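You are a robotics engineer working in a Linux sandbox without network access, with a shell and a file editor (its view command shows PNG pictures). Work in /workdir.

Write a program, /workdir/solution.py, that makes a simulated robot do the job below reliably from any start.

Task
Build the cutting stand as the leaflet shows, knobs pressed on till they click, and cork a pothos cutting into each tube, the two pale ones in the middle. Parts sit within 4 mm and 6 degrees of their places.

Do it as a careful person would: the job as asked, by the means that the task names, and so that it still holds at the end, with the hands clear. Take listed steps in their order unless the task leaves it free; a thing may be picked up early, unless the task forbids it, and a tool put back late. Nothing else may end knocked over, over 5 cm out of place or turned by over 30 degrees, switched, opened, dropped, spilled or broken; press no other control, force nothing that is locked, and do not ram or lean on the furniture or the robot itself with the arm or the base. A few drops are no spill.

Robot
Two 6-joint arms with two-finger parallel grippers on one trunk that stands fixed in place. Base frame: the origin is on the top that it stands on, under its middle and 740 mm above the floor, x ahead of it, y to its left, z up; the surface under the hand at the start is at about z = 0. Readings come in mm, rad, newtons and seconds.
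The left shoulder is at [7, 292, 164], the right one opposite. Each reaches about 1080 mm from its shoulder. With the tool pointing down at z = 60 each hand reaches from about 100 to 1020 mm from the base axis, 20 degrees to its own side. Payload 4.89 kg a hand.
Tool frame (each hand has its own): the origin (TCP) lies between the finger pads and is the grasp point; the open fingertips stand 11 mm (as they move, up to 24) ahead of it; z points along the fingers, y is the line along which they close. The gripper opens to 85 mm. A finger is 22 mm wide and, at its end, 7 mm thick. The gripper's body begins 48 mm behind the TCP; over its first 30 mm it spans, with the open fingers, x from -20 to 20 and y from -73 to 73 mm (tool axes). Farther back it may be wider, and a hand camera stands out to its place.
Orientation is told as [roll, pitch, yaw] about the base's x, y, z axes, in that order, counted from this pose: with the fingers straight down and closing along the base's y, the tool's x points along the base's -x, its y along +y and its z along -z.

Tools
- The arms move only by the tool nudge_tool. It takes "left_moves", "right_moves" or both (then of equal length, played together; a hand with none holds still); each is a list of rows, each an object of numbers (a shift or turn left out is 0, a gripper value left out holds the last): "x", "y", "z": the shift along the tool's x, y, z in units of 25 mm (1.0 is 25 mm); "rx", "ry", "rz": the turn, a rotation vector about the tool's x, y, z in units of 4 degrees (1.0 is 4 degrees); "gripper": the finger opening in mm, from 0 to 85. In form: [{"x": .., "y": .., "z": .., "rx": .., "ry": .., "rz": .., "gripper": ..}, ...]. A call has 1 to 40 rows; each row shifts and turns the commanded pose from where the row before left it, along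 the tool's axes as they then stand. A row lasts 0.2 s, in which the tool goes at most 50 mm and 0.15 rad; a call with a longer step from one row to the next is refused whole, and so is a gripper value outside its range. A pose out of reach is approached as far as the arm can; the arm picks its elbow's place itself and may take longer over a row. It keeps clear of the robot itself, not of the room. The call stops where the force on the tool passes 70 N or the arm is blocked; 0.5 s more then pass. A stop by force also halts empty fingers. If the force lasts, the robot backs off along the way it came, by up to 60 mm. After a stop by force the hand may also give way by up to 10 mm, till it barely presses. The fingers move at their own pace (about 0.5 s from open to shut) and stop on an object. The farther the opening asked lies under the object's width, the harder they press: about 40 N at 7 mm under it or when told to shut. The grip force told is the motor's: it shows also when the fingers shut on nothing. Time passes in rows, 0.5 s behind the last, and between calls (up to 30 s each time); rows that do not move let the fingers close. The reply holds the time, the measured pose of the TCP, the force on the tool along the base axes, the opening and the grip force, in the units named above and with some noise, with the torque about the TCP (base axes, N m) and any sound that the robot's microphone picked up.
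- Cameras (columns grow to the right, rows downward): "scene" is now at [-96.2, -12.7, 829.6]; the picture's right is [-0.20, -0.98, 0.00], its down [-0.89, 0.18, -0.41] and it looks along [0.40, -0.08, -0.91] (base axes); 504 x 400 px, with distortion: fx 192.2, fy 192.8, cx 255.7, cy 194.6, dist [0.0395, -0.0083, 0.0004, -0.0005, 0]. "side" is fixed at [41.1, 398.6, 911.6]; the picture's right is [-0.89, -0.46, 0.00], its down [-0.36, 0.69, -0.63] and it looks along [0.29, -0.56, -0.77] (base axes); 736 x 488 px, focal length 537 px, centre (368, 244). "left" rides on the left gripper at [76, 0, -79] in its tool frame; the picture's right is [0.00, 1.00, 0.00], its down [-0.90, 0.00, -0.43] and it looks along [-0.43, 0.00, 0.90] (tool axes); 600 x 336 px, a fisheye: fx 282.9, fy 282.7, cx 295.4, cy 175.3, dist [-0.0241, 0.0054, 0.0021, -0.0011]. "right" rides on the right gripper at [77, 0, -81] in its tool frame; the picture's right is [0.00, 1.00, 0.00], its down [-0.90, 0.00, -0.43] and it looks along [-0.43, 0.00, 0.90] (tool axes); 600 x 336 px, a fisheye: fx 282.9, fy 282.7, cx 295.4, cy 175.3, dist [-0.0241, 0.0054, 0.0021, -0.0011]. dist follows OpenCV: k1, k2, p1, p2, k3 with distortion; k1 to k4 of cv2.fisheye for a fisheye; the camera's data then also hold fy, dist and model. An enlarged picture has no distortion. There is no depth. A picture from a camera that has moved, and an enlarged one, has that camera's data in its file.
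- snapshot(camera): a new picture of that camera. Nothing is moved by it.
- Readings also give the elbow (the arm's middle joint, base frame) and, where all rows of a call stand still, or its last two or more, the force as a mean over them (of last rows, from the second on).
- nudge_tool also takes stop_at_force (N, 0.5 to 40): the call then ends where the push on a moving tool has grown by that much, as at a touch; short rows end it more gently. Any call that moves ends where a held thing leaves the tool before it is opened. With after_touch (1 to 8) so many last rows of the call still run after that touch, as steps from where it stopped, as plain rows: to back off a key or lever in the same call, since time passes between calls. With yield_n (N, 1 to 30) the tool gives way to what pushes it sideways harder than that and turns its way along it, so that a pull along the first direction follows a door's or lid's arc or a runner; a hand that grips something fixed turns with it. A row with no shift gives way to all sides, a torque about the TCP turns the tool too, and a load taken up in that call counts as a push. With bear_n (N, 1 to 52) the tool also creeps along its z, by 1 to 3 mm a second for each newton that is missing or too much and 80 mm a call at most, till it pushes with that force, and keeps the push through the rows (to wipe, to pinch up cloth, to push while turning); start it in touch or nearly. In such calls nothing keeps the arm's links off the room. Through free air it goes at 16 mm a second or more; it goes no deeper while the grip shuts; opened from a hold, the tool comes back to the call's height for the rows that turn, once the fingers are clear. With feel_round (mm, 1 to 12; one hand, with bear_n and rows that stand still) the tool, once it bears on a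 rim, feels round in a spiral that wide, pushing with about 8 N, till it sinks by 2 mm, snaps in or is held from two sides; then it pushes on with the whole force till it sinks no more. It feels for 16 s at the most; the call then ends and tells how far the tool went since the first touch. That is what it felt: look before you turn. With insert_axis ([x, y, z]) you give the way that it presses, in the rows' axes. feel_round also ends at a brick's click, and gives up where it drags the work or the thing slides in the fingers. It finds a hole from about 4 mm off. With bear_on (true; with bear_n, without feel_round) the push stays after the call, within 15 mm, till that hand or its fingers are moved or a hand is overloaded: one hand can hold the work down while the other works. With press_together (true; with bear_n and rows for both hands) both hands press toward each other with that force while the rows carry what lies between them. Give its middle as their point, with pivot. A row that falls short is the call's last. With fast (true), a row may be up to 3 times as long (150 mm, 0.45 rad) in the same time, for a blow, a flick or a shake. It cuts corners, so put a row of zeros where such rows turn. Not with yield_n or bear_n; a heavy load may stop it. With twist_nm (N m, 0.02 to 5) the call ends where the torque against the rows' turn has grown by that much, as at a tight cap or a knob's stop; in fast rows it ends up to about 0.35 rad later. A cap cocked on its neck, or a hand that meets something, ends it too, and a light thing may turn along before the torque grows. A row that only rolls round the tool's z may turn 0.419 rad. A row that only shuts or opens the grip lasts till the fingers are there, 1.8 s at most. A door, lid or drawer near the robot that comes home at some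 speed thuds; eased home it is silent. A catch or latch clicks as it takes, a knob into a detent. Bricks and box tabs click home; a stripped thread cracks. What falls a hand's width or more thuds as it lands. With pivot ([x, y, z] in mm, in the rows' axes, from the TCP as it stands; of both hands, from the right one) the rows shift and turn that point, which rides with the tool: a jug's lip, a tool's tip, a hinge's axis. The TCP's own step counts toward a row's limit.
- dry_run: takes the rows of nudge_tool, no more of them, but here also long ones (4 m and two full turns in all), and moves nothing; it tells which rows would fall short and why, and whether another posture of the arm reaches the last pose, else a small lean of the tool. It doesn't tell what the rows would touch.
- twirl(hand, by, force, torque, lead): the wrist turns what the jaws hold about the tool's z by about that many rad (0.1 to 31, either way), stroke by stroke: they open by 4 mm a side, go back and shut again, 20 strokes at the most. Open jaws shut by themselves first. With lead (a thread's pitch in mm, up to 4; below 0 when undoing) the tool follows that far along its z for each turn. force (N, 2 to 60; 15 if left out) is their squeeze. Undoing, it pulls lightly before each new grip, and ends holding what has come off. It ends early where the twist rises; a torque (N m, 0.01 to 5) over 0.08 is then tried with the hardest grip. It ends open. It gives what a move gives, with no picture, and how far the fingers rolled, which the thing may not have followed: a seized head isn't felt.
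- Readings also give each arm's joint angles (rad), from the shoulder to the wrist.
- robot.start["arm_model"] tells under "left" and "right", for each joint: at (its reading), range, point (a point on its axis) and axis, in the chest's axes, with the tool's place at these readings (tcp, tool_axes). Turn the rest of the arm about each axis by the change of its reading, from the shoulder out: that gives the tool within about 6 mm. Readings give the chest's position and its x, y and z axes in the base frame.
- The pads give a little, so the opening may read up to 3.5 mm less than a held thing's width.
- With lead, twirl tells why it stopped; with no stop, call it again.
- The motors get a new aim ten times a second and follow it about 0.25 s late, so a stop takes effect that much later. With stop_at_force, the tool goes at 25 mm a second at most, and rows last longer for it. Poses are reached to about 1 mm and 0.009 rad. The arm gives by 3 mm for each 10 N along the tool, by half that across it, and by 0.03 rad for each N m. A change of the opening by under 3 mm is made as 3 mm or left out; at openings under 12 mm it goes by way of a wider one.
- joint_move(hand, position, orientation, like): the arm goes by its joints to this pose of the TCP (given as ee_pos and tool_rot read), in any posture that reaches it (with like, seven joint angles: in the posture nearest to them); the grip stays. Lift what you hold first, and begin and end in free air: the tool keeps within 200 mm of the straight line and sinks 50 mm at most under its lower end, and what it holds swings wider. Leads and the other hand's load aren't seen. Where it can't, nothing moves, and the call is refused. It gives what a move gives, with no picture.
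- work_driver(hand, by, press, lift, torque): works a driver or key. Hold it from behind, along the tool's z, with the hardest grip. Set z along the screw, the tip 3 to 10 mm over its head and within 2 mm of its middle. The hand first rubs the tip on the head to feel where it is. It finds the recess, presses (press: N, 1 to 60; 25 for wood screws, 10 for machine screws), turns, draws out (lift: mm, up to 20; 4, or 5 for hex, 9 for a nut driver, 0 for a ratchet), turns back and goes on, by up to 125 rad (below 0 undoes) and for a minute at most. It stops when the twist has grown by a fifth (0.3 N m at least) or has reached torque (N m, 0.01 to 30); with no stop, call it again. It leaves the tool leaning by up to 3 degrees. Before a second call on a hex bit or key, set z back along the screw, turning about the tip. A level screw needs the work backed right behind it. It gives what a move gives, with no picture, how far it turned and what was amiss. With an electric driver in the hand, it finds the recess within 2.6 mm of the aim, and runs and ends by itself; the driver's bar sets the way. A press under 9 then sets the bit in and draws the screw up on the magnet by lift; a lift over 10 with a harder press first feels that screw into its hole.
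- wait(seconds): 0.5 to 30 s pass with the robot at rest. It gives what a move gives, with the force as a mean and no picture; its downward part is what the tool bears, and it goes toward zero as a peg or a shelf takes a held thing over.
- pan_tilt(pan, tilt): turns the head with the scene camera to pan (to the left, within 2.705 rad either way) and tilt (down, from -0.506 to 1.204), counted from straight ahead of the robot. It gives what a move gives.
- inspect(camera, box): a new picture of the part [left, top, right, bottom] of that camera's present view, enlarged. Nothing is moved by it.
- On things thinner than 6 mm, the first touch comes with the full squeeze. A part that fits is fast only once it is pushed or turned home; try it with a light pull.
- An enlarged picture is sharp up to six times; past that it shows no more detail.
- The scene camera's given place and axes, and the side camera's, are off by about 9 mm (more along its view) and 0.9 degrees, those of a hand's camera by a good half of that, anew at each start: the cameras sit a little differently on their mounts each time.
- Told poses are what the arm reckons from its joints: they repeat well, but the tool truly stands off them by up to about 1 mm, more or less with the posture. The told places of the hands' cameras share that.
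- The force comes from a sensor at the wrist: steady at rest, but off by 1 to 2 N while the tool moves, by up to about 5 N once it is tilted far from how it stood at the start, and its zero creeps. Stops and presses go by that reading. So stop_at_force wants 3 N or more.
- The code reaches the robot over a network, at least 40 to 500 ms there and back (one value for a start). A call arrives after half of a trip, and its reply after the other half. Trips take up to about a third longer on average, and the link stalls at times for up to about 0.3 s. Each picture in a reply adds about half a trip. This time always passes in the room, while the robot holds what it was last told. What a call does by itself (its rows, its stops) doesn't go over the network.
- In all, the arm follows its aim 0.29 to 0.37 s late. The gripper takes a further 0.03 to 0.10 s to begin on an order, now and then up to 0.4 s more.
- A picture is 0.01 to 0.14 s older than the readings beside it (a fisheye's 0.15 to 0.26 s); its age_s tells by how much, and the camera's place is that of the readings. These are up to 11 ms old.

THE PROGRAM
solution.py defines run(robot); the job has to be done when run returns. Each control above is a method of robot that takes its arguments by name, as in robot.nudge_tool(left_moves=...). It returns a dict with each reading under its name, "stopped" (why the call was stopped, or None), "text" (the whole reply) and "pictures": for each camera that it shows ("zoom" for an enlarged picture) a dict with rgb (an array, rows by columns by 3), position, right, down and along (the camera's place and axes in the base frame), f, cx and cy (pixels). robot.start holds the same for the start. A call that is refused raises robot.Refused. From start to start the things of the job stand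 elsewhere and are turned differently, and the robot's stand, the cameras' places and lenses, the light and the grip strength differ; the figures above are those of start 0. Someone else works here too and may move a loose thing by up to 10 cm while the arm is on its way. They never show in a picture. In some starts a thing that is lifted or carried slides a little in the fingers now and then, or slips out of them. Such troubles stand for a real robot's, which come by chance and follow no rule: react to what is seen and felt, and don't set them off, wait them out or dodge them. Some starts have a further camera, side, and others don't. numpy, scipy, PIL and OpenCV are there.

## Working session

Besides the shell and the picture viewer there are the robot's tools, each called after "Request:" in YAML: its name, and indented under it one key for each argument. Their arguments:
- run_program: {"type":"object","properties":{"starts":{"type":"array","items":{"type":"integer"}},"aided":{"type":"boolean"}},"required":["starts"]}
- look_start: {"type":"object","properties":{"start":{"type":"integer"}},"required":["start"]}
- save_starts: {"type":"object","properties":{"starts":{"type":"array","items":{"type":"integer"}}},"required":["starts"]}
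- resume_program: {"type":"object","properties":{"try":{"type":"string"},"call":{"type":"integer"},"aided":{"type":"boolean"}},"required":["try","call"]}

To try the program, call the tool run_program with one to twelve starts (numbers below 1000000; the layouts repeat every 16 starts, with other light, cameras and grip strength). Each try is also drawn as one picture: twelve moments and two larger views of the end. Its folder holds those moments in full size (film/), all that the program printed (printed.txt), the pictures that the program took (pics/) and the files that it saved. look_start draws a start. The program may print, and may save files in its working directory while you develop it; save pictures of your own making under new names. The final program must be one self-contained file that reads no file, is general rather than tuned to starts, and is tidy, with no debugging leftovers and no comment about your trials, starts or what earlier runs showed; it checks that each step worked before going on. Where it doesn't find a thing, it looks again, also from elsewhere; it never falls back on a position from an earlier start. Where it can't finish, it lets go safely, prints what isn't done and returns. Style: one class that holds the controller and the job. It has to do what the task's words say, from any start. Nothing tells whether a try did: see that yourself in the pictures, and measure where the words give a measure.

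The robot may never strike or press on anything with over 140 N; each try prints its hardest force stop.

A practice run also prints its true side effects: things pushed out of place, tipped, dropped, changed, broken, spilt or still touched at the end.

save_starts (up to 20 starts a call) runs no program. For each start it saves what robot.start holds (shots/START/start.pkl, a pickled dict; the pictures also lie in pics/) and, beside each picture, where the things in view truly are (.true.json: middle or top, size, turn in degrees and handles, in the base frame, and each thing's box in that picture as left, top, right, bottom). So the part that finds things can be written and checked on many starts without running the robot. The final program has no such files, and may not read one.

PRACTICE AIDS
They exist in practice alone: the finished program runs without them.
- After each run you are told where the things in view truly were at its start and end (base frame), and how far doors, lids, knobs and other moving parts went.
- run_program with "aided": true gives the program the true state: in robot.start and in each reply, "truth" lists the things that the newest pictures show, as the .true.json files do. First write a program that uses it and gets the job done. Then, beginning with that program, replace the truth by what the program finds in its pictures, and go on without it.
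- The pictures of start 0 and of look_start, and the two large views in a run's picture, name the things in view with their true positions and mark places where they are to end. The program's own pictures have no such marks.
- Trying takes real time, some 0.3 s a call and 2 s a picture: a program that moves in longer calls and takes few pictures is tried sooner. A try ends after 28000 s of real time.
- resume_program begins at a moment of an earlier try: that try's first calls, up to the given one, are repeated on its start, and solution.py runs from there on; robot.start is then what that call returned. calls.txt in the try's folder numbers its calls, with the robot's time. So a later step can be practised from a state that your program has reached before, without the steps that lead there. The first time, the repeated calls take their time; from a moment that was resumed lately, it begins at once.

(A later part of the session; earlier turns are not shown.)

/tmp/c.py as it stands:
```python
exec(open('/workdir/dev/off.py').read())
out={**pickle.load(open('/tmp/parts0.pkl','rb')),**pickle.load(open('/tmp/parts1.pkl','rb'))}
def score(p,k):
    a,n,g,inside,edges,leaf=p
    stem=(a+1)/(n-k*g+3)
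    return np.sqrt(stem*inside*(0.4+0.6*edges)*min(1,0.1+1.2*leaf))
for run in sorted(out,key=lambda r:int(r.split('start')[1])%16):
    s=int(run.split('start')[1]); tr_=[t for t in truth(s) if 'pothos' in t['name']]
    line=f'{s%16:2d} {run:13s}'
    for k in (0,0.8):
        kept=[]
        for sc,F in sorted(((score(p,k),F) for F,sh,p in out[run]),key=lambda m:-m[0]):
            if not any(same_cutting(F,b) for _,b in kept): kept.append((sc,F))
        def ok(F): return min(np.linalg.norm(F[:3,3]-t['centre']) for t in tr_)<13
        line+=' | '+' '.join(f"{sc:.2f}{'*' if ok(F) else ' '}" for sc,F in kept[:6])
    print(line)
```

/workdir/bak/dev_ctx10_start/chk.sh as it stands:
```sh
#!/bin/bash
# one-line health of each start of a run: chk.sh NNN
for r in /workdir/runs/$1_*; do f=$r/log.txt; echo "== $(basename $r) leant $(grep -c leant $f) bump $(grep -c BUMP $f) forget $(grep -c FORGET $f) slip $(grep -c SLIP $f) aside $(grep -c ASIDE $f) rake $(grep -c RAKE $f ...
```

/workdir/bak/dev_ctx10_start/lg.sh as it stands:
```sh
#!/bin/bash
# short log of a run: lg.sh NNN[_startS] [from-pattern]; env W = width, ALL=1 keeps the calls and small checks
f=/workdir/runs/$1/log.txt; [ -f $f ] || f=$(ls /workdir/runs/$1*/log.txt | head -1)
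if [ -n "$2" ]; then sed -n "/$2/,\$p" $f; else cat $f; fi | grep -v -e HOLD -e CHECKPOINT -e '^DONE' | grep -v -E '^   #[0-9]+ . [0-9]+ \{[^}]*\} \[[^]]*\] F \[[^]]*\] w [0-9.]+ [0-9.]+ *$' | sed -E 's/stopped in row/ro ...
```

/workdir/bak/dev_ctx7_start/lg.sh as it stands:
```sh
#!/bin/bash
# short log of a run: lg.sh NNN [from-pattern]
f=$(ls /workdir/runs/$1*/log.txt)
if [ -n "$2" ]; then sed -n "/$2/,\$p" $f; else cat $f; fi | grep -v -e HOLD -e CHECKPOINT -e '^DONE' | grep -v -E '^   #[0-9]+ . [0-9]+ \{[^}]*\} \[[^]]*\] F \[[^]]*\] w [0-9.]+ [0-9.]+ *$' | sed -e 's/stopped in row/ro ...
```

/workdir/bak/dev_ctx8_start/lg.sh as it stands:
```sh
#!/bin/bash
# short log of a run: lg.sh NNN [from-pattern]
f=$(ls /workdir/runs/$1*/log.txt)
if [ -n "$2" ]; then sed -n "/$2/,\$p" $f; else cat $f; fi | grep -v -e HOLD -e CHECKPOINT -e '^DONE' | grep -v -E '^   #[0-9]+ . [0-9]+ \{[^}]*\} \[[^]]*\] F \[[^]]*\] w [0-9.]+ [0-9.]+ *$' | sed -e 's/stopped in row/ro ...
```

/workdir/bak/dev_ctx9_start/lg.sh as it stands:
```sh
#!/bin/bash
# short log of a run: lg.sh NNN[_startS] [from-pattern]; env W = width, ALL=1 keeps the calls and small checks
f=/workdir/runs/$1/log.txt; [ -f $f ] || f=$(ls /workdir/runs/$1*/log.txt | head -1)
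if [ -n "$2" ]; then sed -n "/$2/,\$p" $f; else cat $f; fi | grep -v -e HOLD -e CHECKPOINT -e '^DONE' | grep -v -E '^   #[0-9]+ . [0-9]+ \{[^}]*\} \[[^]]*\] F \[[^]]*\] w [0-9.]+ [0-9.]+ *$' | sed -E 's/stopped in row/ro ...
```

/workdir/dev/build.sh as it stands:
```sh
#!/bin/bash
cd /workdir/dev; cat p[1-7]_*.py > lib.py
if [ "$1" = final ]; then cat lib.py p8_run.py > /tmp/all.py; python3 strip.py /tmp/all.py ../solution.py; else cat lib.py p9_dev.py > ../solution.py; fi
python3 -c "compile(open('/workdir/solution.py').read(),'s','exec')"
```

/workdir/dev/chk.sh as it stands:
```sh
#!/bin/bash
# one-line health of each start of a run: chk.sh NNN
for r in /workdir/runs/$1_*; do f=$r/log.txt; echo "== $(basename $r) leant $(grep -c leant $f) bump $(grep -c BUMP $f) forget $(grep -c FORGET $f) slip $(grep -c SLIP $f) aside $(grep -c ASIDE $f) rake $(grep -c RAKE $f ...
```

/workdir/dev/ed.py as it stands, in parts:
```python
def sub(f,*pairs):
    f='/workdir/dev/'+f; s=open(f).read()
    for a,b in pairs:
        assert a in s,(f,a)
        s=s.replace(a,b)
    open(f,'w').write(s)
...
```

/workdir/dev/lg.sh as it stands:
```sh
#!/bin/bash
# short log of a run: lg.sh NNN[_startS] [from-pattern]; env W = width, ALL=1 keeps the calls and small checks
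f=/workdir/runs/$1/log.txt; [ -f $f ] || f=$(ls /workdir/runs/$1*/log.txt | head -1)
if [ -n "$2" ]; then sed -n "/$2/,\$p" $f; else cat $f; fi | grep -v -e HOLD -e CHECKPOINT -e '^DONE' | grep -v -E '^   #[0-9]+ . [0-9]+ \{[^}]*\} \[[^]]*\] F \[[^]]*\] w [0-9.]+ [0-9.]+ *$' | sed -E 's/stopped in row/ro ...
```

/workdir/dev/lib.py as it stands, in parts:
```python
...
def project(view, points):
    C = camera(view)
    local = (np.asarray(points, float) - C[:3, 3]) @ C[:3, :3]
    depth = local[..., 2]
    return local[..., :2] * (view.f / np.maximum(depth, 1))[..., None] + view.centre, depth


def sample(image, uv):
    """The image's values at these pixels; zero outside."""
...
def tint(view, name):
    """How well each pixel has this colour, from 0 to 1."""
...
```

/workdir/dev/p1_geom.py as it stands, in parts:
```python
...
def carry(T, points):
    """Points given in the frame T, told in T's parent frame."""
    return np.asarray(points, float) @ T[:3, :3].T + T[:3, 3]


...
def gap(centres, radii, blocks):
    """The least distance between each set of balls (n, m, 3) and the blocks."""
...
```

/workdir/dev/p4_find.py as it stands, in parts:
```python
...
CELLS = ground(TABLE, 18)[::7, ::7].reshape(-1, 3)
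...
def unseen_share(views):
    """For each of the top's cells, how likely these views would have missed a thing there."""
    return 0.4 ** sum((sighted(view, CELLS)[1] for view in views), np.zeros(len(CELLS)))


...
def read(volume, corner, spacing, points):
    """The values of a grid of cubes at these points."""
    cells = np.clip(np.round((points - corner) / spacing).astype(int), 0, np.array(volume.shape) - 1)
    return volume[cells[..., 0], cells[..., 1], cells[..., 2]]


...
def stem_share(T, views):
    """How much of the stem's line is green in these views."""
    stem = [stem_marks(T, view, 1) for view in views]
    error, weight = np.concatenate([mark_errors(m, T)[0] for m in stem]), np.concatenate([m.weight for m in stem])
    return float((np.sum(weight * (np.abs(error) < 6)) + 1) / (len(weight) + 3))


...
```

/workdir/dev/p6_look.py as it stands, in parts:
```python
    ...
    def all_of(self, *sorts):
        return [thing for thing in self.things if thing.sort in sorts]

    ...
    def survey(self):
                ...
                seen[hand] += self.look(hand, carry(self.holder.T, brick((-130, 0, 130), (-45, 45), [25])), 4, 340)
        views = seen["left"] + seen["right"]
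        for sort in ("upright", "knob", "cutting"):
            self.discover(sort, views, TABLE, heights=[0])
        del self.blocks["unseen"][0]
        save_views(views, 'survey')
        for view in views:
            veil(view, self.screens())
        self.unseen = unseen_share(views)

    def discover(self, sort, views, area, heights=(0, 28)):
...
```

```bash
cd /workdir; sed -i 's/for k in (0,0.8)/for k in (0.9,1.0)/' /tmp/c.py; python /tmp/c.py
```

```text
 0 031_start0    | 0.91* 0.82* 0.74* 0.56* 0.22  0.19  | 0.92* 0.82* 0.74* 0.56* 0.22  0.19 
 0 040_start32   | 0.90* 0.79* 0.69* 0.66* 0.18  0.14  | 0.90* 0.79* 0.69* 0.66* 0.18  0.14 
 0 032_start0    | 0.93* 0.82* 0.71* 0.70* 0.24  0.14  | 0.93* 0.82* 0.72* 0.70* 0.24  0.15 
 1 032_start1    | 0.92* 0.74* 0.66* 0.51* 0.38  0.30  | 0.92* 0.74* 0.67* 0.51* 0.40  0.32 
 1 033_start1    | 0.93* 0.74* 0.66* 0.51* 0.41  0.32  | 0.93* 0.74* 0.67* 0.51* 0.43  0.35 
 1 031_start1    | 0.92* 0.76* 0.57* 0.53* 0.36  0.36  | 0.92* 0.76* 0.58* 0.53* 0.38  0.36 
 1 040_start33   | 0.90* 0.77* 0.66* 0.58  0.44  0.31  | 0.90* 0.77* 0.67* 0.59  0.47  0.33 
 2 031_start2    | 0.93* 0.90* 0.90* 0.88* 0.20  0.19  | 0.93* 0.90* 0.90* 0.88* 0.20  0.19 
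 2 037_start18   | 0.91* 0.90* 0.87* 0.86* 0.30  0.20  | 0.91* 0.90* 0.87* 0.86* 0.30  0.21 
 3 033_start3    | 0.93* 0.89* 0.88* 0.50  0.21  0.19  | 0.93* 0.90* 0.88* 0.50  0.21  0.19 
 3 040_start35   | 0.94* 0.90* 0.87* 0.52  0.23  0.22* | 0.94* 0.90* 0.88* 0.52  0.24* 0.23 
 3 046_start51   | 0.93* 0.90* 0.89* 0.50  0.40  0.22  | 0.93* 0.90* 0.89* 0.50  0.40  0.22 
 4 034_start20   | 0.95* 0.90* 0.87* 0.77* 0.21  0.20  | 0.95* 0.90* 0.87* 0.77* 0.21  0.20 
 4 040_start36   | 0.94* 0.92* 0.89* 0.76* 0.17  0.13  | 0.94* 0.92* 0.89* 0.76* 0.17  0.13 
 5 046_start53   | 0.93* 0.92* 0.67* 0.56  0.41* 0.26  | 0.93* 0.92* 0.67* 0.56  0.41* 0.26 
 5 037_start21   | 0.91* 0.90* 0.64* 0.57  0.36  0.22  | 0.91* 0.90* 0.64* 0.57  0.36  0.22 
 6 038_start22   | 0.91* 0.86* 0.83* 0.53  0.47  0.44* | 0.91* 0.86* 0.83* 0.53  0.47  0.44*
 7 042_start39   | 0.91* 0.89* 0.84* 0.45* 0.32  0.28* | 0.91* 0.89* 0.84* 0.45* 0.33  0.29*
 7 044_start103  | 0.91* 0.89* 0.84* 0.55  0.28* 0.27  | 0.91* 0.89* 0.84* 0.55  0.31* 0.29 
 7 038_start23   | 0.90* 0.86* 0.86* 0.51* 0.31* 0.23  | 0.90* 0.87* 0.86* 0.51* 0.34* 0.24 
 7 046_start55   | 0.91* 0.89* 0.85* 0.59  0.23  0.21  | 0.91* 0.89* 0.86* 0.59  0.24  0.21 
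 8 033_start8    | 0.90* 0.85* 0.81* 0.80* 0.30  0.18  | 0.90* 0.86* 0.82* 0.81* 0.31  0.18 
 8 042_start40   | 0.88* 0.85* 0.81* 0.80* 0.14  0.13  | 0.88* 0.86* 0.82* 0.80* 0.16  0.13 
 9 037_start25   | 0.93* 0.91* 0.49* 0.45* 0.29  0.25  | 0.93* 0.91* 0.59* 0.45* 0.29  0.25 
 9 046_start57   | 0.93* 0.89* 0.50* 0.43* 0.28  0.24  | 0.93* 0.89* 0.58* 0.43* 0.29  0.24 
10 038_start26   | 0.86* 0.84* 0.80* 0.80* 0.22  0.22  | 0.86* 0.84* 0.81* 0.80* 0.23  0.22 
11 038_start27   | 0.91* 0.89* 0.87* 0.81* 0.17  0.11  | 0.91* 0.89* 0.87* 0.81* 0.17  0.11 
12 034_start12   | 0.89* 0.84* 0.81* 0.74* 0.49  0.31  | 0.89* 0.84* 0.81* 0.74* 0.49  0.31 
12 042_start44   | 0.89* 0.86* 0.84* 0.69* 0.49  0.29  | 0.89* 0.86* 0.84* 0.69* 0.49  0.29 
12 033_start12   | 0.88* 0.82* 0.82* 0.67* 0.34  0.27  | 0.88* 0.82* 0.82* 0.67* 0.34  0.27 
13 034_start29   | 0.91* 0.90* 0.82* 0.72* 0.30  0.19  | 0.91* 0.90* 0.83* 0.73* 0.30  0.21 
13 042_start45   | 0.90* 0.89* 0.82* 0.74* 0.32  0.18  | 0.90* 0.89* 0.83* 0.74* 0.34  0.19 
14 034_start30   | 0.94* 0.89* 0.85* 0.85* 0.34  0.17  | 0.94* 0.89* 0.85* 0.85* 0.36  0.19 
14 037_start46   | 0.94* 0.89* 0.87* 0.86* 0.35  0.22  | 0.94* 0.89* 0.87* 0.86* 0.37  0.22 
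15 032_start15   | 0.90* 0.87* 0.85* 0.79* 0.35  0.19  | 0.90* 0.87* 0.85* 0.79* 0.35  0.19 
```

```bash
cd /workdir; cat > /tmp/e.py <<'E'
exec(open('/workdir/dev/ed.py').read())
sub('p4_find.py',('''    """How much of the stem's line is green in these views."""''','''    """How much of the stem shows as a thin green line in these views; a stretch that leaves cover doesn't count."""'''),
('''    return float((np.sum(weight * (np.abs(error) < 6)) + 1) / (len(weight) + 3))''',
'''    green = np.concatenate([sample(tint(m.view, "green"), project(m.view, carry(T, m.local))[0]) for m in stem])
    return float((np.sum(weight * (np.abs(error) < 6)) + 1) / (np.sum(1 - green * (1 - weight)) + 3))'''))
sub('p6_look.py',('''        self.unseen = unseen_share(views)
''','''        cuttings = [b for cutting in self.all_of("cutting") for b in self.blocks[cutting.name]]
        self.unseen = unseen_share(views) + (gap(CELLS[:, None], np.zeros(1), cuttings) < 50)
'''))
E
cat dev/ed.py; python /tmp/e.py; grep -n "def gap" -A16 dev/p1_geom.py; dev/build.sh
```

```text
def sub(f,*pairs):
    f='/workdir/dev/'+f; s=open(f).read()
    for a,b in pairs:
        assert a in s,(f,a)
        s=s.replace(a,b)
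    open(f,'w').write(s)
def between(f,a,b,new):
    f='/workdir/dev/'+f; s=open(f).read(); i=s.index(a); j=s.index(b,i) if b else len(s)
    open(f,'w').write(s[:i]+new+s[j:])
257:def gap(centres, radii, blocks):
258-    """The least distance between each set of balls (n, m, 3) and the blocks."""
259-    least = np.full(len(centres), 1e3)
260-    if not centres.size:
261-        return least
262-    middle = centres.mean(1)
263-    spread = (np.linalg.norm(centres - middle[:, None], axis=2) + radii).max(1)
264-    for T, half, rounding in blocks:
265-        rough = np.linalg.norm(np.maximum(np.abs((middle - T[:3, 3]) @ T[:3, :3]) - half, 0), axis=1)
266-        near = np.flatnonzero(rough - spread - rounding < 60)
267-        if len(near):
268-            q = np.abs((centres[near] - T[:3, 3]) @ T[:3, :3]) - half
269-            d = np.linalg.norm(np.maximum(q, 0), axis=2) + np.minimum(q.max(2), 0) - rounding - radii
270-            least[near] = np.minimum(least[near], d.min(1))
271-    return least
272-
273-
```

Request:
run_program:
  starts: [41,42,43,48]
  aided: true

```text
start 41: the program ran to its end; ended at 1145 s after 440 calls; force stops 0; side effects: none; picture: runs/047_start41/film.png
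truly, at the start (base frame, mm): stand plinth middle [327.0, -16.0, 14.0], turned -93.0 degrees; wooden upright middle [441.0, 92.0, 9.0], turned 87.0 degrees; wooden upright middle [430.0, -99.0, 9.0], turned -90.0 degrees; tube rail middle [180.0, -23.0, 8.0], turned -81.0 degrees; glass tube middle [244.0, 247.0, 79.0], turned 83.0 degrees; glass tube middle [300.0, 239.0, 79.0], turned 83.0 degrees; glass tube middle [355.0, 232.0, 79.0], turned 83.0 degrees; glass tube middle [411.0, 225.0, 79.0], turned 83.0 degrees; dark pothos cutting middle [296.0, -382.0, 14.0], turned -85.0 degrees; pale pothos cutting middle [275.0, -257.0, 101.0], turned 179.0 degrees; pale pothos cutting middle [395.0, -347.0, 12.0], turned -103.0 degrees; dark pothos cutting middle [387.0, -408.0, 14.0], turned 61.0 degrees; brass knob middle [95.0, -108.0, 12.0], turned -138.0 degrees; brass knob middle [97.0, 224.0, 12.0], turned -49.0 degrees; cutting stand leaflet middle [583.0, 6.0, 133.0], turned -91.0 degrees; cutting holder middle [316.0, -257.0, 51.0], turned -90.0 degrees
truly, at the end (base frame, mm): stand plinth middle [327.0, -16.0, 14.0], turned -93.0 degrees; wooden upright middle [319.0, -171.0, 76.0], turned -93.0 degrees; wooden upright middle [336.0, 138.0, 76.0], turned 87.0 degrees; tube rail middle [327.0, -16.0, 121.0], turned -93.0 degrees; glass tube middle [332.0, 82.0, 83.0], turned 57.0 degrees; glass tube middle [328.0, 17.0, 83.0], turned 58.0 degrees; glass tube middle [326.0, -48.0, 83.0], turned 42.0 degrees; glass tube middle [321.0, -115.0, 83.0], turned 43.0 degrees; dark pothos cutting middle [333.0, 82.0, 159.0], turned -127.0 degrees; pale pothos cutting middle [322.0, -45.0, 154.0], turned 142.0 degrees; pale pothos cutting middle [330.0,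 23.0, 154.0], turned 75.0 degrees; dark pothos cutting middle [321.0, -115.0, 159.0], turned -60.0 degrees; brass knob middle [319.0, -171.0, 140.0], turned -170.0 degrees; brass knob middle [336.0, 138.0, 140.0], turned -36.0 degrees

start 42: the program ran to its end; ended at 1209 s after 457 calls; force stops 0; side effects: none; picture: runs/047_start42/film.png
truly, at the start (base frame, mm): stand plinth middle [354.0, -77.0, 14.0], turned -99.0 degrees; wooden upright middle [469.0, 33.0, 9.0], turned 90.0 degrees; wooden upright middle [469.0, -153.0, 9.0], turned -90.0 degrees; tube rail middle [229.0, -70.0, 8.0], turned -89.0 degrees; glass tube middle [232.0, 187.0, 79.0], turned 98.0 degrees; glass tube middle [287.0, 194.0, 79.0], turned 98.0 degrees; glass tube middle [343.0, 202.0, 79.0], turned 98.0 degrees; glass tube middle [398.0, 209.0, 79.0], turned 98.0 degrees; dark pothos cutting middle [167.0, -154.0, 19.0], turned -46.0 degrees; pale pothos cutting middle [145.0, -140.0, 20.0], turned 38.0 degrees; pale pothos cutting middle [453.0, -483.0, 12.0], turned 167.0 degrees; dark pothos cutting middle [601.0, -250.0, 16.0], turned 140.0 degrees; brass knob middle [84.0, 203.0, 12.0], turned -26.0 degrees; brass knob middle [113.0, -50.0, 12.0], turned 47.0 degrees; cutting stand leaflet middle [620.0, -32.0, 133.0], turned -94.0 degrees; cutting holder middle [354.0, -320.0, 51.0], turned -90.0 degrees
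truly, at the end (base frame, mm): stand plinth middle [354.0, -77.0, 14.0], turned -99.0 degrees; wooden upright middle [378.0, 76.0, 76.0], turned 81.0 degrees; wooden upright middle [329.0, -230.0, 76.0], turned -99.0 degrees; tube rail middle [354.0, -77.0, 121.0], turned -99.0 degrees; glass tube middle [337.0, -175.0, 83.0], turned 50.0 degrees; glass tube middle [349.0, -110.0, 83.0], turned 62.0 degrees; glass tube middle [359.0, -44.0, 83.0], turned 66.0 degrees; glass tube middle [370.0, 21.0, 83.0], turned 71.0 degrees; dark pothos cutting middle [370.0, 20.0, 159.0], turned 135.0 degrees; pale pothos cutting middle [361.0, -49.0, 154.0], turned -71.0 degrees; pale pothos cutting middle [354.0, -106.0, 154.0], turned 46.0 degrees; dark pothos cutting middle [338.0, -174.0, 159.0], turned -159.0 degrees; brass knob middle [329.0, -230.0, 140.0], turned -51.0 degrees; brass knob middle [378.0, 76.0, 140.0], turned 83.0 degrees

start 43: the program ran to its end; ended at 1251 s after 515 calls; force stops 0; side effects: none; picture: runs/047_start43/film.png
truly, at the start (base frame, mm): stand plinth middle [372.0, 94.0, 14.0], turned -90.0 degrees; wooden upright middle [489.0, 212.0, 9.0], turned 89.0 degrees; wooden upright middle [486.0, -27.0, 9.0], turned -95.0 degrees; tube rail middle [238.0, 76.0, 8.0], turned -90.0 degrees; glass tube middle [325.0, 354.0, 79.0], turned 93.0 degrees; glass tube middle [381.0, 357.0, 79.0], turned 93.0 degrees; glass tube middle [437.0, 359.0, 79.0], turned 93.0 degrees; glass tube middle [493.0, 362.0, 79.0], turned 93.0 degrees; dark pothos cutting middle [242.0, -53.0, 45.0], turned -64.0 degrees; pale pothos cutting middle [229.0, -35.0, 27.0], turned -126.0 degrees; pale pothos cutting middle [592.0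, -177.0, 19.0], turned -86.0 degrees; dark pothos cutting middle [250.0, 112.0, 29.0], turned -42.0 degrees; brass knob middle [131.0, 280.0, 12.0], turned 90.0 degrees; brass knob middle [123.0, 160.0, 12.0], turned 93.0 degrees; cutting stand leaflet middle [628.0, 90.0, 133.0], turned -90.0 degrees; board stack leaflet middle [628.0, 660.0, 133.0], turned -90.0 degrees
truly, at the end (base frame, mm): stand plinth middle [372.0, 94.0, 14.0], turned -90.0 degrees; wooden upright middle [372.0, 249.0, 76.0], turned 90.0 degrees; wooden upright middle [372.0, -61.0, 76.0], turned -90.0 degrees; tube rail middle [372.0, 94.0, 121.0], turned -90.0 degrees; glass tube middle [372.0, -6.0, 83.0], turned 45.0 degrees; glass tube middle [371.0, 60.0, 83.0], turned 46.0 degrees; glass tube middle [373.0, 127.0, 83.0], turned 64.0 degrees; glass tube middle [371.0, 193.0, 83.0], turned 60.0 degrees; dark pothos cutting middle [372.0, -6.0, 159.0], turned -128.0 degrees; pale pothos cutting middle [374.0, 132.0, 154.0], turned 71.0 degrees; pale pothos cutting middle [375.0, 56.0, 154.0], turned -51.0 degrees; dark pothos cutting middle [372.0, 193.0, 159.0], turned 127.0 degrees; brass knob middle [372.0, 249.0, 140.0], turned 105.0 degrees; brass knob middle [372.0, -61.0, 140.0], turned 93.0 degrees

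start 48: the program ran to its end; ended at 1363 s after 494 calls; force stops 0; side effects: none; picture: runs/047_start48/film.png
truly, at the start (base frame, mm): stand plinth middle [336.0, -36.0, 14.0], turned -89.0 degrees; wooden upright middle [422.0, -4.0, 9.0], turned 91.0 degrees; wooden upright middle [464.0, -182.0, 9.0], turned -126.0 degrees; tube rail middle [235.0, -57.0, 8.0], turned -88.0 degrees; glass tube middle [238.0, 208.0, 79.0], turned 91.0 degrees; glass tube middle [294.0, 208.0, 79.0], turned 91.0 degrees; glass tube middle [350.0, 209.0, 79.0], turned 91.0 degrees; glass tube middle [406.0, 210.0, 79.0], turned 91.0 degrees; dark pothos cutting middle [194.0, -364.0, 94.0], turned -144.0 degrees; pale pothos cutting middle [351.0, -456.0, 20.0], turned 104.0 degrees; pale pothos cutting middle [446.0, -486.0, 12.0], turned -24.0 degrees; dark pothos cutting middle [457.0, -281.0, 25.0], turned -18.0 degrees; brass knob middle [61.0, 91.0, 12.0], turned -89.0 degrees; brass knob middle [163.0, -32.0, 12.0], turned 65.0 degrees; cutting holder middle [347.0, -322.0, 51.0], turned -88.0 degrees; tube holder middle [322.0, 209.0, 21.0], turned -89.0 degrees
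truly, at the end (base frame, mm): stand plinth middle [336.0, -36.0, 14.0], turned -89.0 degrees; wooden upright middle [334.0, 119.0, 76.0], turned 91.0 degrees; wooden upright middle [338.0, -191.0, 76.0], turned -89.0 degrees; tube rail middle [336.0, -36.0, 121.0], turned -89.0 degrees; glass tube middle [337.0, -136.0, 83.0], turned 61.0 degrees; glass tube middle [336.0, -69.0, 83.0], turned 55.0 degrees; glass tube middle [335.0, -4.0, 83.0], turned 61.0 degrees; glass tube middle [334.0, 62.0, 83.0], turned 61.0 degrees; dark pothos cutting middle [337.0, -136.0, 159.0], turned 56.0 degrees; pale pothos cutting middle [329.0, -4.0, 154.0], turned -179.0 degrees; pale pothos cutting middle [333.0, -74.0, 154.0], turned -117.0 degrees; dark pothos cutting middle [334.0, 62.0, 159.0], turned -134.0 degrees; brass knob middle [334.0, 119.0, 140.0], turned -118.0 degrees; brass knob middle [338.0, -191.0, 140.0], turned 65.0 degrees
```

```bash
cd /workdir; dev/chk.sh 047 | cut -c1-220
```

```text
== 047_start41 leant 0 bump 0 forget 0 slip 0 aside 1 rake 0 shove 0 graspfail 0 noway 1 search 1 reach 15 thud 0 real 1197
-0.3 -0.1 13.6 -0.2 1.5 1.1 -0.6 -0.7 -0.2 -0.6 5.2 3.4 -0.5 2.0 
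== 047_start42 leant 0 bump 0 forget 0 slip 1 aside 3 rake 0 shove 0 graspfail 0 noway 0 search 0 reach 18 thud 0 real 1224
0.2 0.2 0.1 0.8 1.3 0.3 -0.2 -0.6 0.0 3.3 4.5 3.3 5.0 
== 047_start43 leant 0 bump 0 forget 0 slip 1 aside 8 rake 3 shove 3 graspfail 0 noway 0 search 0 reach 22 thud 0 real 1355
0.5 -0.7 13.0 -0.4 1.2 1.0 -0.7 -0.4 -0.2 -0.7 5.0 -1.7 2.1 4.1 
== 047_start48 leant 0 bump 0 forget 0 slip 1 aside 5 rake 1 shove 1 graspfail 0 noway 0 search 0 reach 19 thud 1 real 1369
0.3 0.5 0.1 1.3 10.6 1.0 -0.8 0.2 -1.0 -0.6 5.9 3.1 3.8 2.9 
```

```bash
cd /workdir; W=200 dev/lg.sh 047_start43 | grep -v "heights\|corked\|bore\|  knob\|bias\|track\|left to go" | head -90; grep -n -B12 -A12 thud runs/047_start48/log.txt | cut -c1-260
```

```text
 holder first (355.0 -172.0 0.0|z 0.00 0.00 1.00)
 discover upright [(0.82, '(488.6 165.7 9.0|z 0.02 1.00 0.00)'), (0.79, '(489.8 20.8 9.0|z -0.08 -1.00 0.00)'), (0.41, '(-104.0 -580.8 18.0|z 1.00 -0.08 0.00)'), (0.19, '(66.8 -604.6 18.0|z -1.00 0.06
 discover knob [(0.84, '(129.7 281.5 0.0|z 0.00 0.00 1.00)'), (0.81, '(122.7 161.0 0.0|z 0.00 0.00 1.00)')]
 discover c[(0.92, '(592.9 -174.6 13.7|z 0.87 0.49 0.07)'), (0.87, '(238.5 -54.5 47.4|z 0.75 0.48 -0.45)'), (0.86, '(246.1 108.3 30.1|z 0.71 0.70 -0.12)'), (0.81, '(231.4 -30.6 30.1|z -0.74 0.66 -0.14
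 * holder 0 (357.1 -176.3 0.0|z 0.00 0.00 1.00) 
 * rack 1 (408.4 360.4 0.0|z 0.00 0.00 1.00) 
 * plinth 2 (370.3 94.4 0.0|z 0.00 0.00 1.00) 
 * rail 7 (237.7 76.8 0.0|z 0.00 0.00 1.00) 
 * upright 8 (488.6 165.7 9.0|z 0.02 1.00 0.00) 
 * upright 9 (489.8 20.8 9.0|z -0.08 -1.00 0.00) 
 * knob 10 (129.7 281.5 0.0|z 0.00 0.00 1.00) 
 * knob 11 (122.7 161.0 0.0|z 0.00 0.00 1.00) 
 * c12 pale (592.9 -174.6 13.7|z 0.87 0.49 0.07) 
 * c13 dark (238.5 -54.5 47.4|z 0.75 0.48 -0.45) 
 * c14 dark (246.1 108.3 30.1|z 0.71 0.70 -0.12) 
 * c15 pale (231.4 -30.6 30.1|z -0.74 0.66 -0.14) 
 examine c15 (230.7 -31.1 30.4|z -0.74 0.66 -0.14) 0.89 [0.9 0.3]
ASIDE c15 0.62
 reach c15 left w 27 49 tilt 68 (218.9 -20.5 42.9|z 0.37 -0.33 -0.87) score 0.62 [-17. -19. 3.]
 set down c15 (330.0 -350.0 17.0|z -0.70 0.70 0.12)
 examine c13 (322.6 -107.4 14.9|z -0.62 0.78 0.05) 0.85 [104.6 109.1]
ASIDE c13 None
SHOVE 0 None None
RAKE c13 0.19 [-23. -18. 0.] [ -0. 22. -22.]
 reach c13 right w 3 3 tilt 87 (360.0 -106.0 36.1|z -0.27 -0.21 -0.94) score 0.19 [-23. -18. 0.]
 examine c14 (244.7 108.8 29.5|z 0.71 0.70 -0.12) 0.88 [1.6 0.5]
ASIDE c14 1.55
 reach c14 left w 27 49 tilt 90 (251.7 115.7 44.3|z -0.08 -0.08 -0.99) score 1.55 [ 0. 0. 60.]
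 set down c14 (120.0 -80.0 17.0|z -0.00 -0.99 0.12)
 examine c13 (316.4 -110.4 15.7|z -0.56 0.82 0.06) 0.91 [7.8 7. ]
ASIDE c13 None
SHOVE 0 None None
RAKE c13 0.93 [-29. -2. 0.] [ 1. 19. -33.]
 reach c13 left w 3 3 tilt 69 (350.1 -118.7 37.4|z 0.03 -0.34 -0.94) score 0.93 [-29. -2. 0.]
 examine c13 (307.0 -109.2 16.0|z -0.52 0.85 0.06) 0.93 [5.9 6.7]
ASIDE c13 None
SHOVE 0 None None
RAKE c13 0.79 [-31. -19. 0.] [ -5. 29. -22.]
 reach c13 right w 3 3 tilt 66 (338.9 -105.8 32.1|z 0.18 -0.29 -0.94) score 0.79 [-31. -19. 0.]
 examine c13 (283.6 -119.4 15.3|z -0.23 0.97 0.05) 0.9 [7.3 3.1]
ASIDE c13 1.58
 reach c13 left w 27 49 tilt 78 (281.1 -109.2 31.3|z 0.04 -0.16 -0.99) score 1.58 [ 0. 0. 60.]
 set down c13 (510.0 -320.0 17.0|z -0.99 0.00 0.12)
STEP 0
 examine upright 8 (487.3 164.9 9.0|z 0.03 1.00 0.00) 0.94 [1.6 0.5]
ASIDE upright 8 0.93
 reach upright 8 left w 36 45.0 tilt 72 (488.7 223.0 28.0|z -0.01 -0.31 -0.95) score 0.93 [ 0. 0. 60.]
 set down upright 8 (480.0 130.0 9.0|z 0.00 1.00 0.00)
 examine upright 8 (479.8 129.5 9.0|z -0.01 1.00 0.00) 0.89 [0.5 0.3]
 reach upright 8 left w 36 58 tilt 60 (479.4 192.6 28.1|z 0.00 -0.50 -0.87) score 2.95 [ 0. 0. 60.]
 seated upright 8 1 0.79 [-0. 0.2 0.4 -0.4 -0.2 0. ]
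STEP 1
 examine upright 9 (489.0 20.6 9.0|z -0.09 -1.00 0.00) 0.87 [0.9 0.6]
ASIDE upright 9 1.33
 reach upright 9 left w 36 58 tilt 72 (483.8 -37.3 28.0|z 0.03 0.31 -0.95) score 1.33 [ 0. 0. 60.]
 set down upright 9 (480.0 70.0 9.0|z -0.00 -1.00 0.00)
 examine upright 9 (482.1 71.1 9.0|z -0.00 -1.00 0.00) 0.97 [2.4 0. ]
 reach upright 9 right w 36 58 tilt 60 (482.1 -5.9 28.1|z 0.00 0.50 -0.87) score 3.17 [ 0. 0. 60.]
 seated upright 9 1 0.82 [-0.4 -0.2 0. 0.2 0. 0.1]
 examine rail 7 (231.5 77.6 0.0|z 0.00 0.00 1.00) 1.0 [6.2 2.2]
 reach rail 7 left w 46 68 tilt 0 (231.5 77.6 24.3|z 0.00 0.00 -1.00) score 4.0 [ 0. 0. 60.]
 #231 l 5 {} [230.4, 78.3, 85.4] F [0.3, -0.1, -0.1] w 38.4 0.0 row 5 (left hand): the held thing left the tool; 
 SLIP rail 7
 examine rail 7 (232.3 76.6 0.0|z 0.00 0.00 1.00) 1.0 [1.3 0.4]
 reach rail 7 left w 46 68 tilt 0 (232.3 76.6 24.3|z 0.00 0.00 -1.00) score 4.0 [ 0. 0. 60.]
 seated rail 7 1 0.85 [-0.7 -1.4 -0.6 0.1 -0. -0.7]
 examine knob 11 (121.9 161.1 -0.0|z 0.00 0.00 1.00) 0.69 [0.9 0. ]
 examine knob 10 (129.6 281.2 -0.0|z 0.00 0.00 1.00) 0.71 [0.3 0.1]
STEP 9
 examine c14 (123.8 -80.4 13.9|z 0.04 -0.99 0.11) 0.91 [4.9 2.5]
 reach c14 left w 27 49 tilt 62 (124.4 -93.3 27.2|z -0.02 0.37 -0.93) score 3.86 [ 0. 0. 60.]
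 see hold 3 0.85 [ 0.3 -0.3 -0.6 0.1 0. -0.2] [(0.85, 0), (0.7, 6), (0.28, 10), (0.01, 28), (0.01, 28), (0.01, 44), (0.01, 44), (0.01, 60), (0.01, 60), (0.0, 78), (0.07, 78)]
 seated c14 1 0.88 [ 0.8 0.1 -0.4 0. 0. 0. ]
STEP 10
 examine c15 (333.2 -349.1 13.4|z -0.69 0.71 0.12) 0.94 [4.9 0.9]
 reach c15 right w 27 49 tilt 62 (326.0 -335.4 31.9|z 0.09 -0.42 -0.90) score 2.98 [ 0. 0. 60.]
 see hold 3 0.81 [-0. 0.5 0.1 -0.1 0.6 0.2] [(0.81, 1), (0.08, 12), (0.8, 7), (0.01, 28), (0.02, 28), (0.02, 44), (0.02, 44), (0.02, 60), (0.12, 60), (0.0, 78), (0.11, 78)]
 seated c15 1 0.84 [ 1.6 -0.4 -0.2 0. 0. 0. ]
STEP 11
 examine c12 (592.3 -174.5 13.3|z 0.87 0.49 0.08) 0.93 [0.7 0.3]
 reach c12 right w 27 36.0 tilt 78 (603.9 -173.5 32.5|z -0.24 0.15 -0.96) score 1.31 [ 0. 0. 60.]
 see hold 3 0.54 [ 0.4 0.9 4. -0. 3.8 -0.6] [(0.51, 1), (0.31, 9), (0.54, 4), (0.05, 30), (0.11, 28), (0.08, 36), (0.04, 44), (0.01, 60), (0.06, 60), (0.01, 78), (0.08, 78)]
 seated c12 1 0.4 [ 0.4 0.7 -0.7 0. 0. 0. ]
 seated c12 3 0.79 [ 1.3 0.2 -0.3 0. 0. 0. ]
STEP 12
 examine c13 (509.7 -318.9 13.2|z -0.99 -0.00 0.11) 0.91 [3.9 0.7]
 reach c13 left w 27 49 tilt 62 (495.9 -319.0 28.8|z 0.37 0.00 -0.93) score 3.67 [ 0. 0. 60.]
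 see hold 1 0.73 [ 0. 0.2 -0. -0.1 0. 0.3] [(0.73, 0), (0.69, 14), (0.6, 14), (0.51, 28), (0.43, 28), (0.25, 44), (0.37, 44), (0.06, 60), (0.34, 60), (0.03, 78), (0.11, 78)]
 seated c13 1 0.84 [0.2 0.1 0.8 0. 0. 0. ]
 seated c14 3 0.84 [ 0.4 -0. 0.2 0. 0. 0. ]
321-    corked 0.69 0.65 1.0
322-  seated cutting 15 1 0.71 [-0.1  0.2  0.1  0.   0.   0. ]
323-CHECKPOINT s11 call 419 t 1096.8
324-STEP 12
325-  examine cutting 14 (193.5 -364.0 90.0|z 0.02 0.02 1.00|yaw -131.6) 0.84 [0.6 0.2]
326-ASIDE cutting 14 None
327-SHOVE 0 None None
328-RAKE cutting 14 -0.94 [ 61. -58.   0.] [ -1. -52.  69.]
329-  reach cutting 14 left w 3 3 tilt 20 (151.7 -320.5 181.7|z 0.25 -0.24 -0.94|yaw 46.1) score -0.94 [ 61. -58.   0.]
330-   #428 l 1 {} [297.2, 395.6, 579.3] F [0.2, -0.1, 0.0] w 2.8 0.0 
331-  in place 0.83
332-   #431 l 10 {'stop_at_force': 5} [152.4, -320.8, 182.4] F [0.3, 0.9, -0.2] w 2.8 0.0 
333:   #432 l 21 {'stop_at_force': 4} [214.0, -379.3, 181.6] F [-0.1, 1.2, 0.0] w 2.8 0.1 heard: thud
334-   #433 l 1 {} [214.0, -379.3, 181.5] F [0.1, 1.4, -0.1] w 2.8 0.1 
335-  examine cutting 14 (235.6 -405.2 12.6|z 0.82 -0.56 0.13|yaw 54.9) 0.69 [ 77.8 167.5]
336-ASIDE cutting 14 0.91
337-  reach cutting 14 left w 27 49 tilt 78 (243.0 -410.4 26.9|z -0.07 0.05 -1.00|yaw 145.3) score 0.91 [ 0.  0. 60.]
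338-  in place 1.0
339-   #445 l 11 {'stop_at_force': 5} [243.2, -410.8, 27.0] F [-0.3, -0.6, 0.1] w 49.2 0.1 
340-   #446 l 1 {} [243.2, -410.7, 26.9] F [-0.4, -0.3, 0.5] w 33.2 0.0 
341-   #447 l 1 {} [243.2, -410.7, 26.9] F [0.0, -0.5, 0.2] w 30.4 0.0 
342-   #448 l 1 {} [243.3, -410.7, 26.9] F [-0.2, -0.7, -0.1] w 27.2 0.1 
343-   #449 l 1 {} [243.3, -410.7, 26.9] F [-0.2, -0.5, 0.2] w 24.4 1.8 
344-   #453 l 10 {'stop_at_force': 4} [154.7, -119.5, 29.7] F [-0.6, -0.7, 0.9] w 24.4 1.8 
345-   #454 l 1 {} [154.7, -119.5, 29.7] F [-0.6, -0.4, 0.9] w 48.8 0.1 
```

Request:
run_program:
  starts: [49,50,52,54,60,63]
  aided: true

```text
start 49: the simulator could not run this start; take another

start 50: the simulator could not run this start; take another

start 52: the simulator could not run this start; take another

start 54: the simulator could not run this start; take another

start 60: the simulator could not run this start; take another

start 63: the simulator could not run this start; take another
```

```bash
cd /workdir; ls runs | tail -8; df -h /workdir | tail -1; free -m; ps aux --sort=-%mem | head -5 | cut -c1-150; du -sh runs
```

```text
047_start43
047_start48
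048_start49
048_start50
048_start52
048_start54
048_start60
048_start63
/dev/vda        252G   19G   63G  24% /
               total        used        free      shared  buff/cache   available
Mem:            3984         318        3705          13         169        3666
Swap:              0           0           0
USER       PID %CPU %MEM    VSZ   RSS TTY      STAT START   TIME COMMAND
root         1  0.2  0.3  67276 14832 ?        S<Ll Jan01   5:16 /process_api --firecracker-init --addr 0.0.0.0:2024 --max-ws-buffer-size 32768 --bloc
agent    17729  0.0  0.1   7112  4208 ?        R    01:27   0:00 ps aux --sort=-%mem
agent    17720  0.0  0.0   6248  3508 ?        S    01:27   0:00 bash /dev/fd/3
17G	runs
```

```bash
cd /workdir; ls -la runs/048_start49 runs/048_start63; for f in runs/048_start*/log.txt; do echo $f; tail -3 $f | cut -c1-200; done; cat runs/048_start49/printed.txt 2>/dev/null | tail -5
```

```text
runs/048_start49:
total 24612
drwxr-xr-x  4 agent agent     4096 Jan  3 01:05 .
drwxr-xr-x 98 agent agent     4096 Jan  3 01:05 ..
drwxr-xr-x  2 agent agent     4096 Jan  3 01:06 .link
-rw-r--r--  1 agent agent      653 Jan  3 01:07 log.txt
drwxr-xr-x  2 agent agent     4096 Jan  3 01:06 pics
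-rw-r--r--  1 agent agent        0 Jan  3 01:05 printed.txt
-rw-r--r--  1 agent agent 25038963 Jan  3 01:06 replies.pkl
-rw-r--r--  1 agent agent   136117 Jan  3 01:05 solution.py

runs/048_start63:
total 24612
drwxr-xr-x  4 agent agent     4096 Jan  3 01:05 .
drwxr-xr-x 98 agent agent     4096 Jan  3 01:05 ..
drwxr-xr-x  2 agent agent     4096 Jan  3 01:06 .link
-rw-r--r--  1 agent agent      591 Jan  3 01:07 log.txt
drwxr-xr-x  2 agent agent     4096 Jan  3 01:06 pics
-rw-r--r--  1 agent agent        0 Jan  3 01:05 printed.txt
-rw-r--r--  1 agent agent 25039877 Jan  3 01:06 replies.pkl
-rw-r--r--  1 agent agent   136117 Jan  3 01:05 solution.py
runs/048_start49/log.txt
  holder first (334.0 -325.0 0.0|z 0.00 0.00 1.00|yaw 0.0)
  discover upright [(0.88, '(467.2 -126.1 9.0|z -0.20 -0.98 0.00|yaw -101.4)'), (0.76, '(460.1 28.4 9.0|z -0.07 1.00 0.00|yaw 93.8)'), (0.59, '(730.7 385.4 18.0|z 0.54 0.84 0.00|yaw 147.1)'), (0.46, '
  discover knob [(0.94, '(154.6 41.5 0.0|z 0.00 0.00 1.00|yaw 0.0)'), (0.9, '(100.0 105.6 0.0|z 0.00 0.00 1.00|yaw 0.0)'), (0.31, '(455.7 -323.8 0.0|z 0.00 0.00 1.00|yaw -0.0)'), (0.0, '(187.0 -322.0 
runs/048_start50/log.txt
  holder first (352.0 -325.0 0.0|z 0.00 0.00 1.00|yaw 0.0)
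  discover upright [(0.88, '(479.0 -69.9 9.0|z 0.13 -0.99 0.00|yaw -82.8)'), (0.88, '(465.3 -5.0 9.0|z -0.13 0.99 0.00|yaw 97.6)'), (0.59, '(747.9 -271.2 9.0|z 0.97 0.26 0.00|yaw 14.8)'), (0.0, '(-50.
  discover knob [(0.85, '(254.5 196.4 0.0|z 0.00 0.00 1.00|yaw -0.0)'), (0.77, '(110.9 196.6 0.0|z 0.00 0.00 1.00|yaw 0.0)'), (0.0, '(525.2 -423.1 0.0|z 0.00 0.00 1.00|yaw -0.0)')]
runs/048_start52/log.txt
  holder first (355.0 -247.0 0.0|z 0.00 0.00 1.00|yaw 0.0)
  discover upright [(0.92, '(460.7 143.8 9.0|z -0.10 1.00 0.00|yaw 95.6)'), (0.89, '(472.5 5.0 9.0|z -0.04 -1.00 0.00|yaw -92.3)'), (-1.0, '(751.0 494.0 9.0|z 0.79 0.62 0.00|yaw 38.1)'), (-1.0, '(721.
  discover knob [(0.9, '(86.8 194.2 0.0|z 0.00 0.00 1.00|yaw 0.1)'), (0.38, '(324.7 -257.0 0.0|z 0.00 0.00 1.00|yaw 0.0)'), (0.34, '(90.2 24.6 0.0|z 0.00 0.00 1.00|yaw 0.0)'), (0.31, '(333.4 -213.1 0.
runs/048_start54/log.txt
  holder first (382.0 -343.0 0.0|z 0.00 0.00 1.00|yaw 14.0)
  discover upright [(0.84, '(492.1 -8.3 9.0|z -0.02 1.00 0.00|yaw 91.1)'), (0.83, '(472.6 -60.0 9.0|z 0.03 -1.00 0.00|yaw -88.4)'), (0.31, '(729.7 399.0 18.0|z -0.58 -0.82 0.00|yaw -35.3)'), (0.09, '(
  discover knob [(0.89, '(223.7 225.3 0.0|z 0.00 0.00 1.00|yaw 0.1)'), (0.79, '(107.8 -109.2 0.0|z 0.00 0.00 1.00|yaw 0.0)'), (0.17, '(486.2 -337.0 0.0|z 0.00 0.00 1.00|yaw 0.0)')]
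runs/048_start60/log.txt
  holder first (358.0 -322.0 0.0|z 0.00 0.00 1.00|yaw 1.7)
  discover upright [(0.79, '(474.3 -6.4 9.0|z -0.11 0.99 0.00|yaw 96.3)'), (0.76, '(446.2 -131.5 9.0|z 0.46 -0.89 0.00|yaw -62.6)'), (0.52, '(736.1 -255.5 9.0|z 0.98 0.17 0.00|yaw 10.0)'), (0.21, '(30
  discover knob [(0.89, '(63.8 206.2 0.0|z 0.00 0.00 1.00|yaw -0.1)'), (0.84, '(157.9 90.0 0.0|z 0.00 0.00 1.00|yaw -0.0)'), (0.13, '(97.6 -176.1 0.0|z 0.00 0.00 1.00|yaw 0.0)')]
runs/048_start63/log.txt
  holder first (355.0 -328.0 0.0|z 0.00 0.00 1.00|yaw 1.7)
  discover upright [(0.91, '(478.8 18.5 9.0|z -0.06 1.00 0.00|yaw 93.7)'), (0.89, '(443.4 -128.4 9.0|z 0.01 -1.00 0.00|yaw -89.7)'), (0.46, '(751.0 -261.7 9.0|z 1.00 0.01 0.00|yaw 0.4)'), (0.0, '(750.
  discover knob [(0.98, '(86.1 -5.2 0.0|z 0.00 0.00 1.00|yaw 0.0)'), (0.8, '(202.2 208.5 0.0|z 0.00 0.00 1.00|yaw 0.0)'), (0.56, '(471.4 -325.7 5.2|z 0.00 0.00 1.00|yaw 0.0)'), (0.0, '(496.0 -358.0 0.
```

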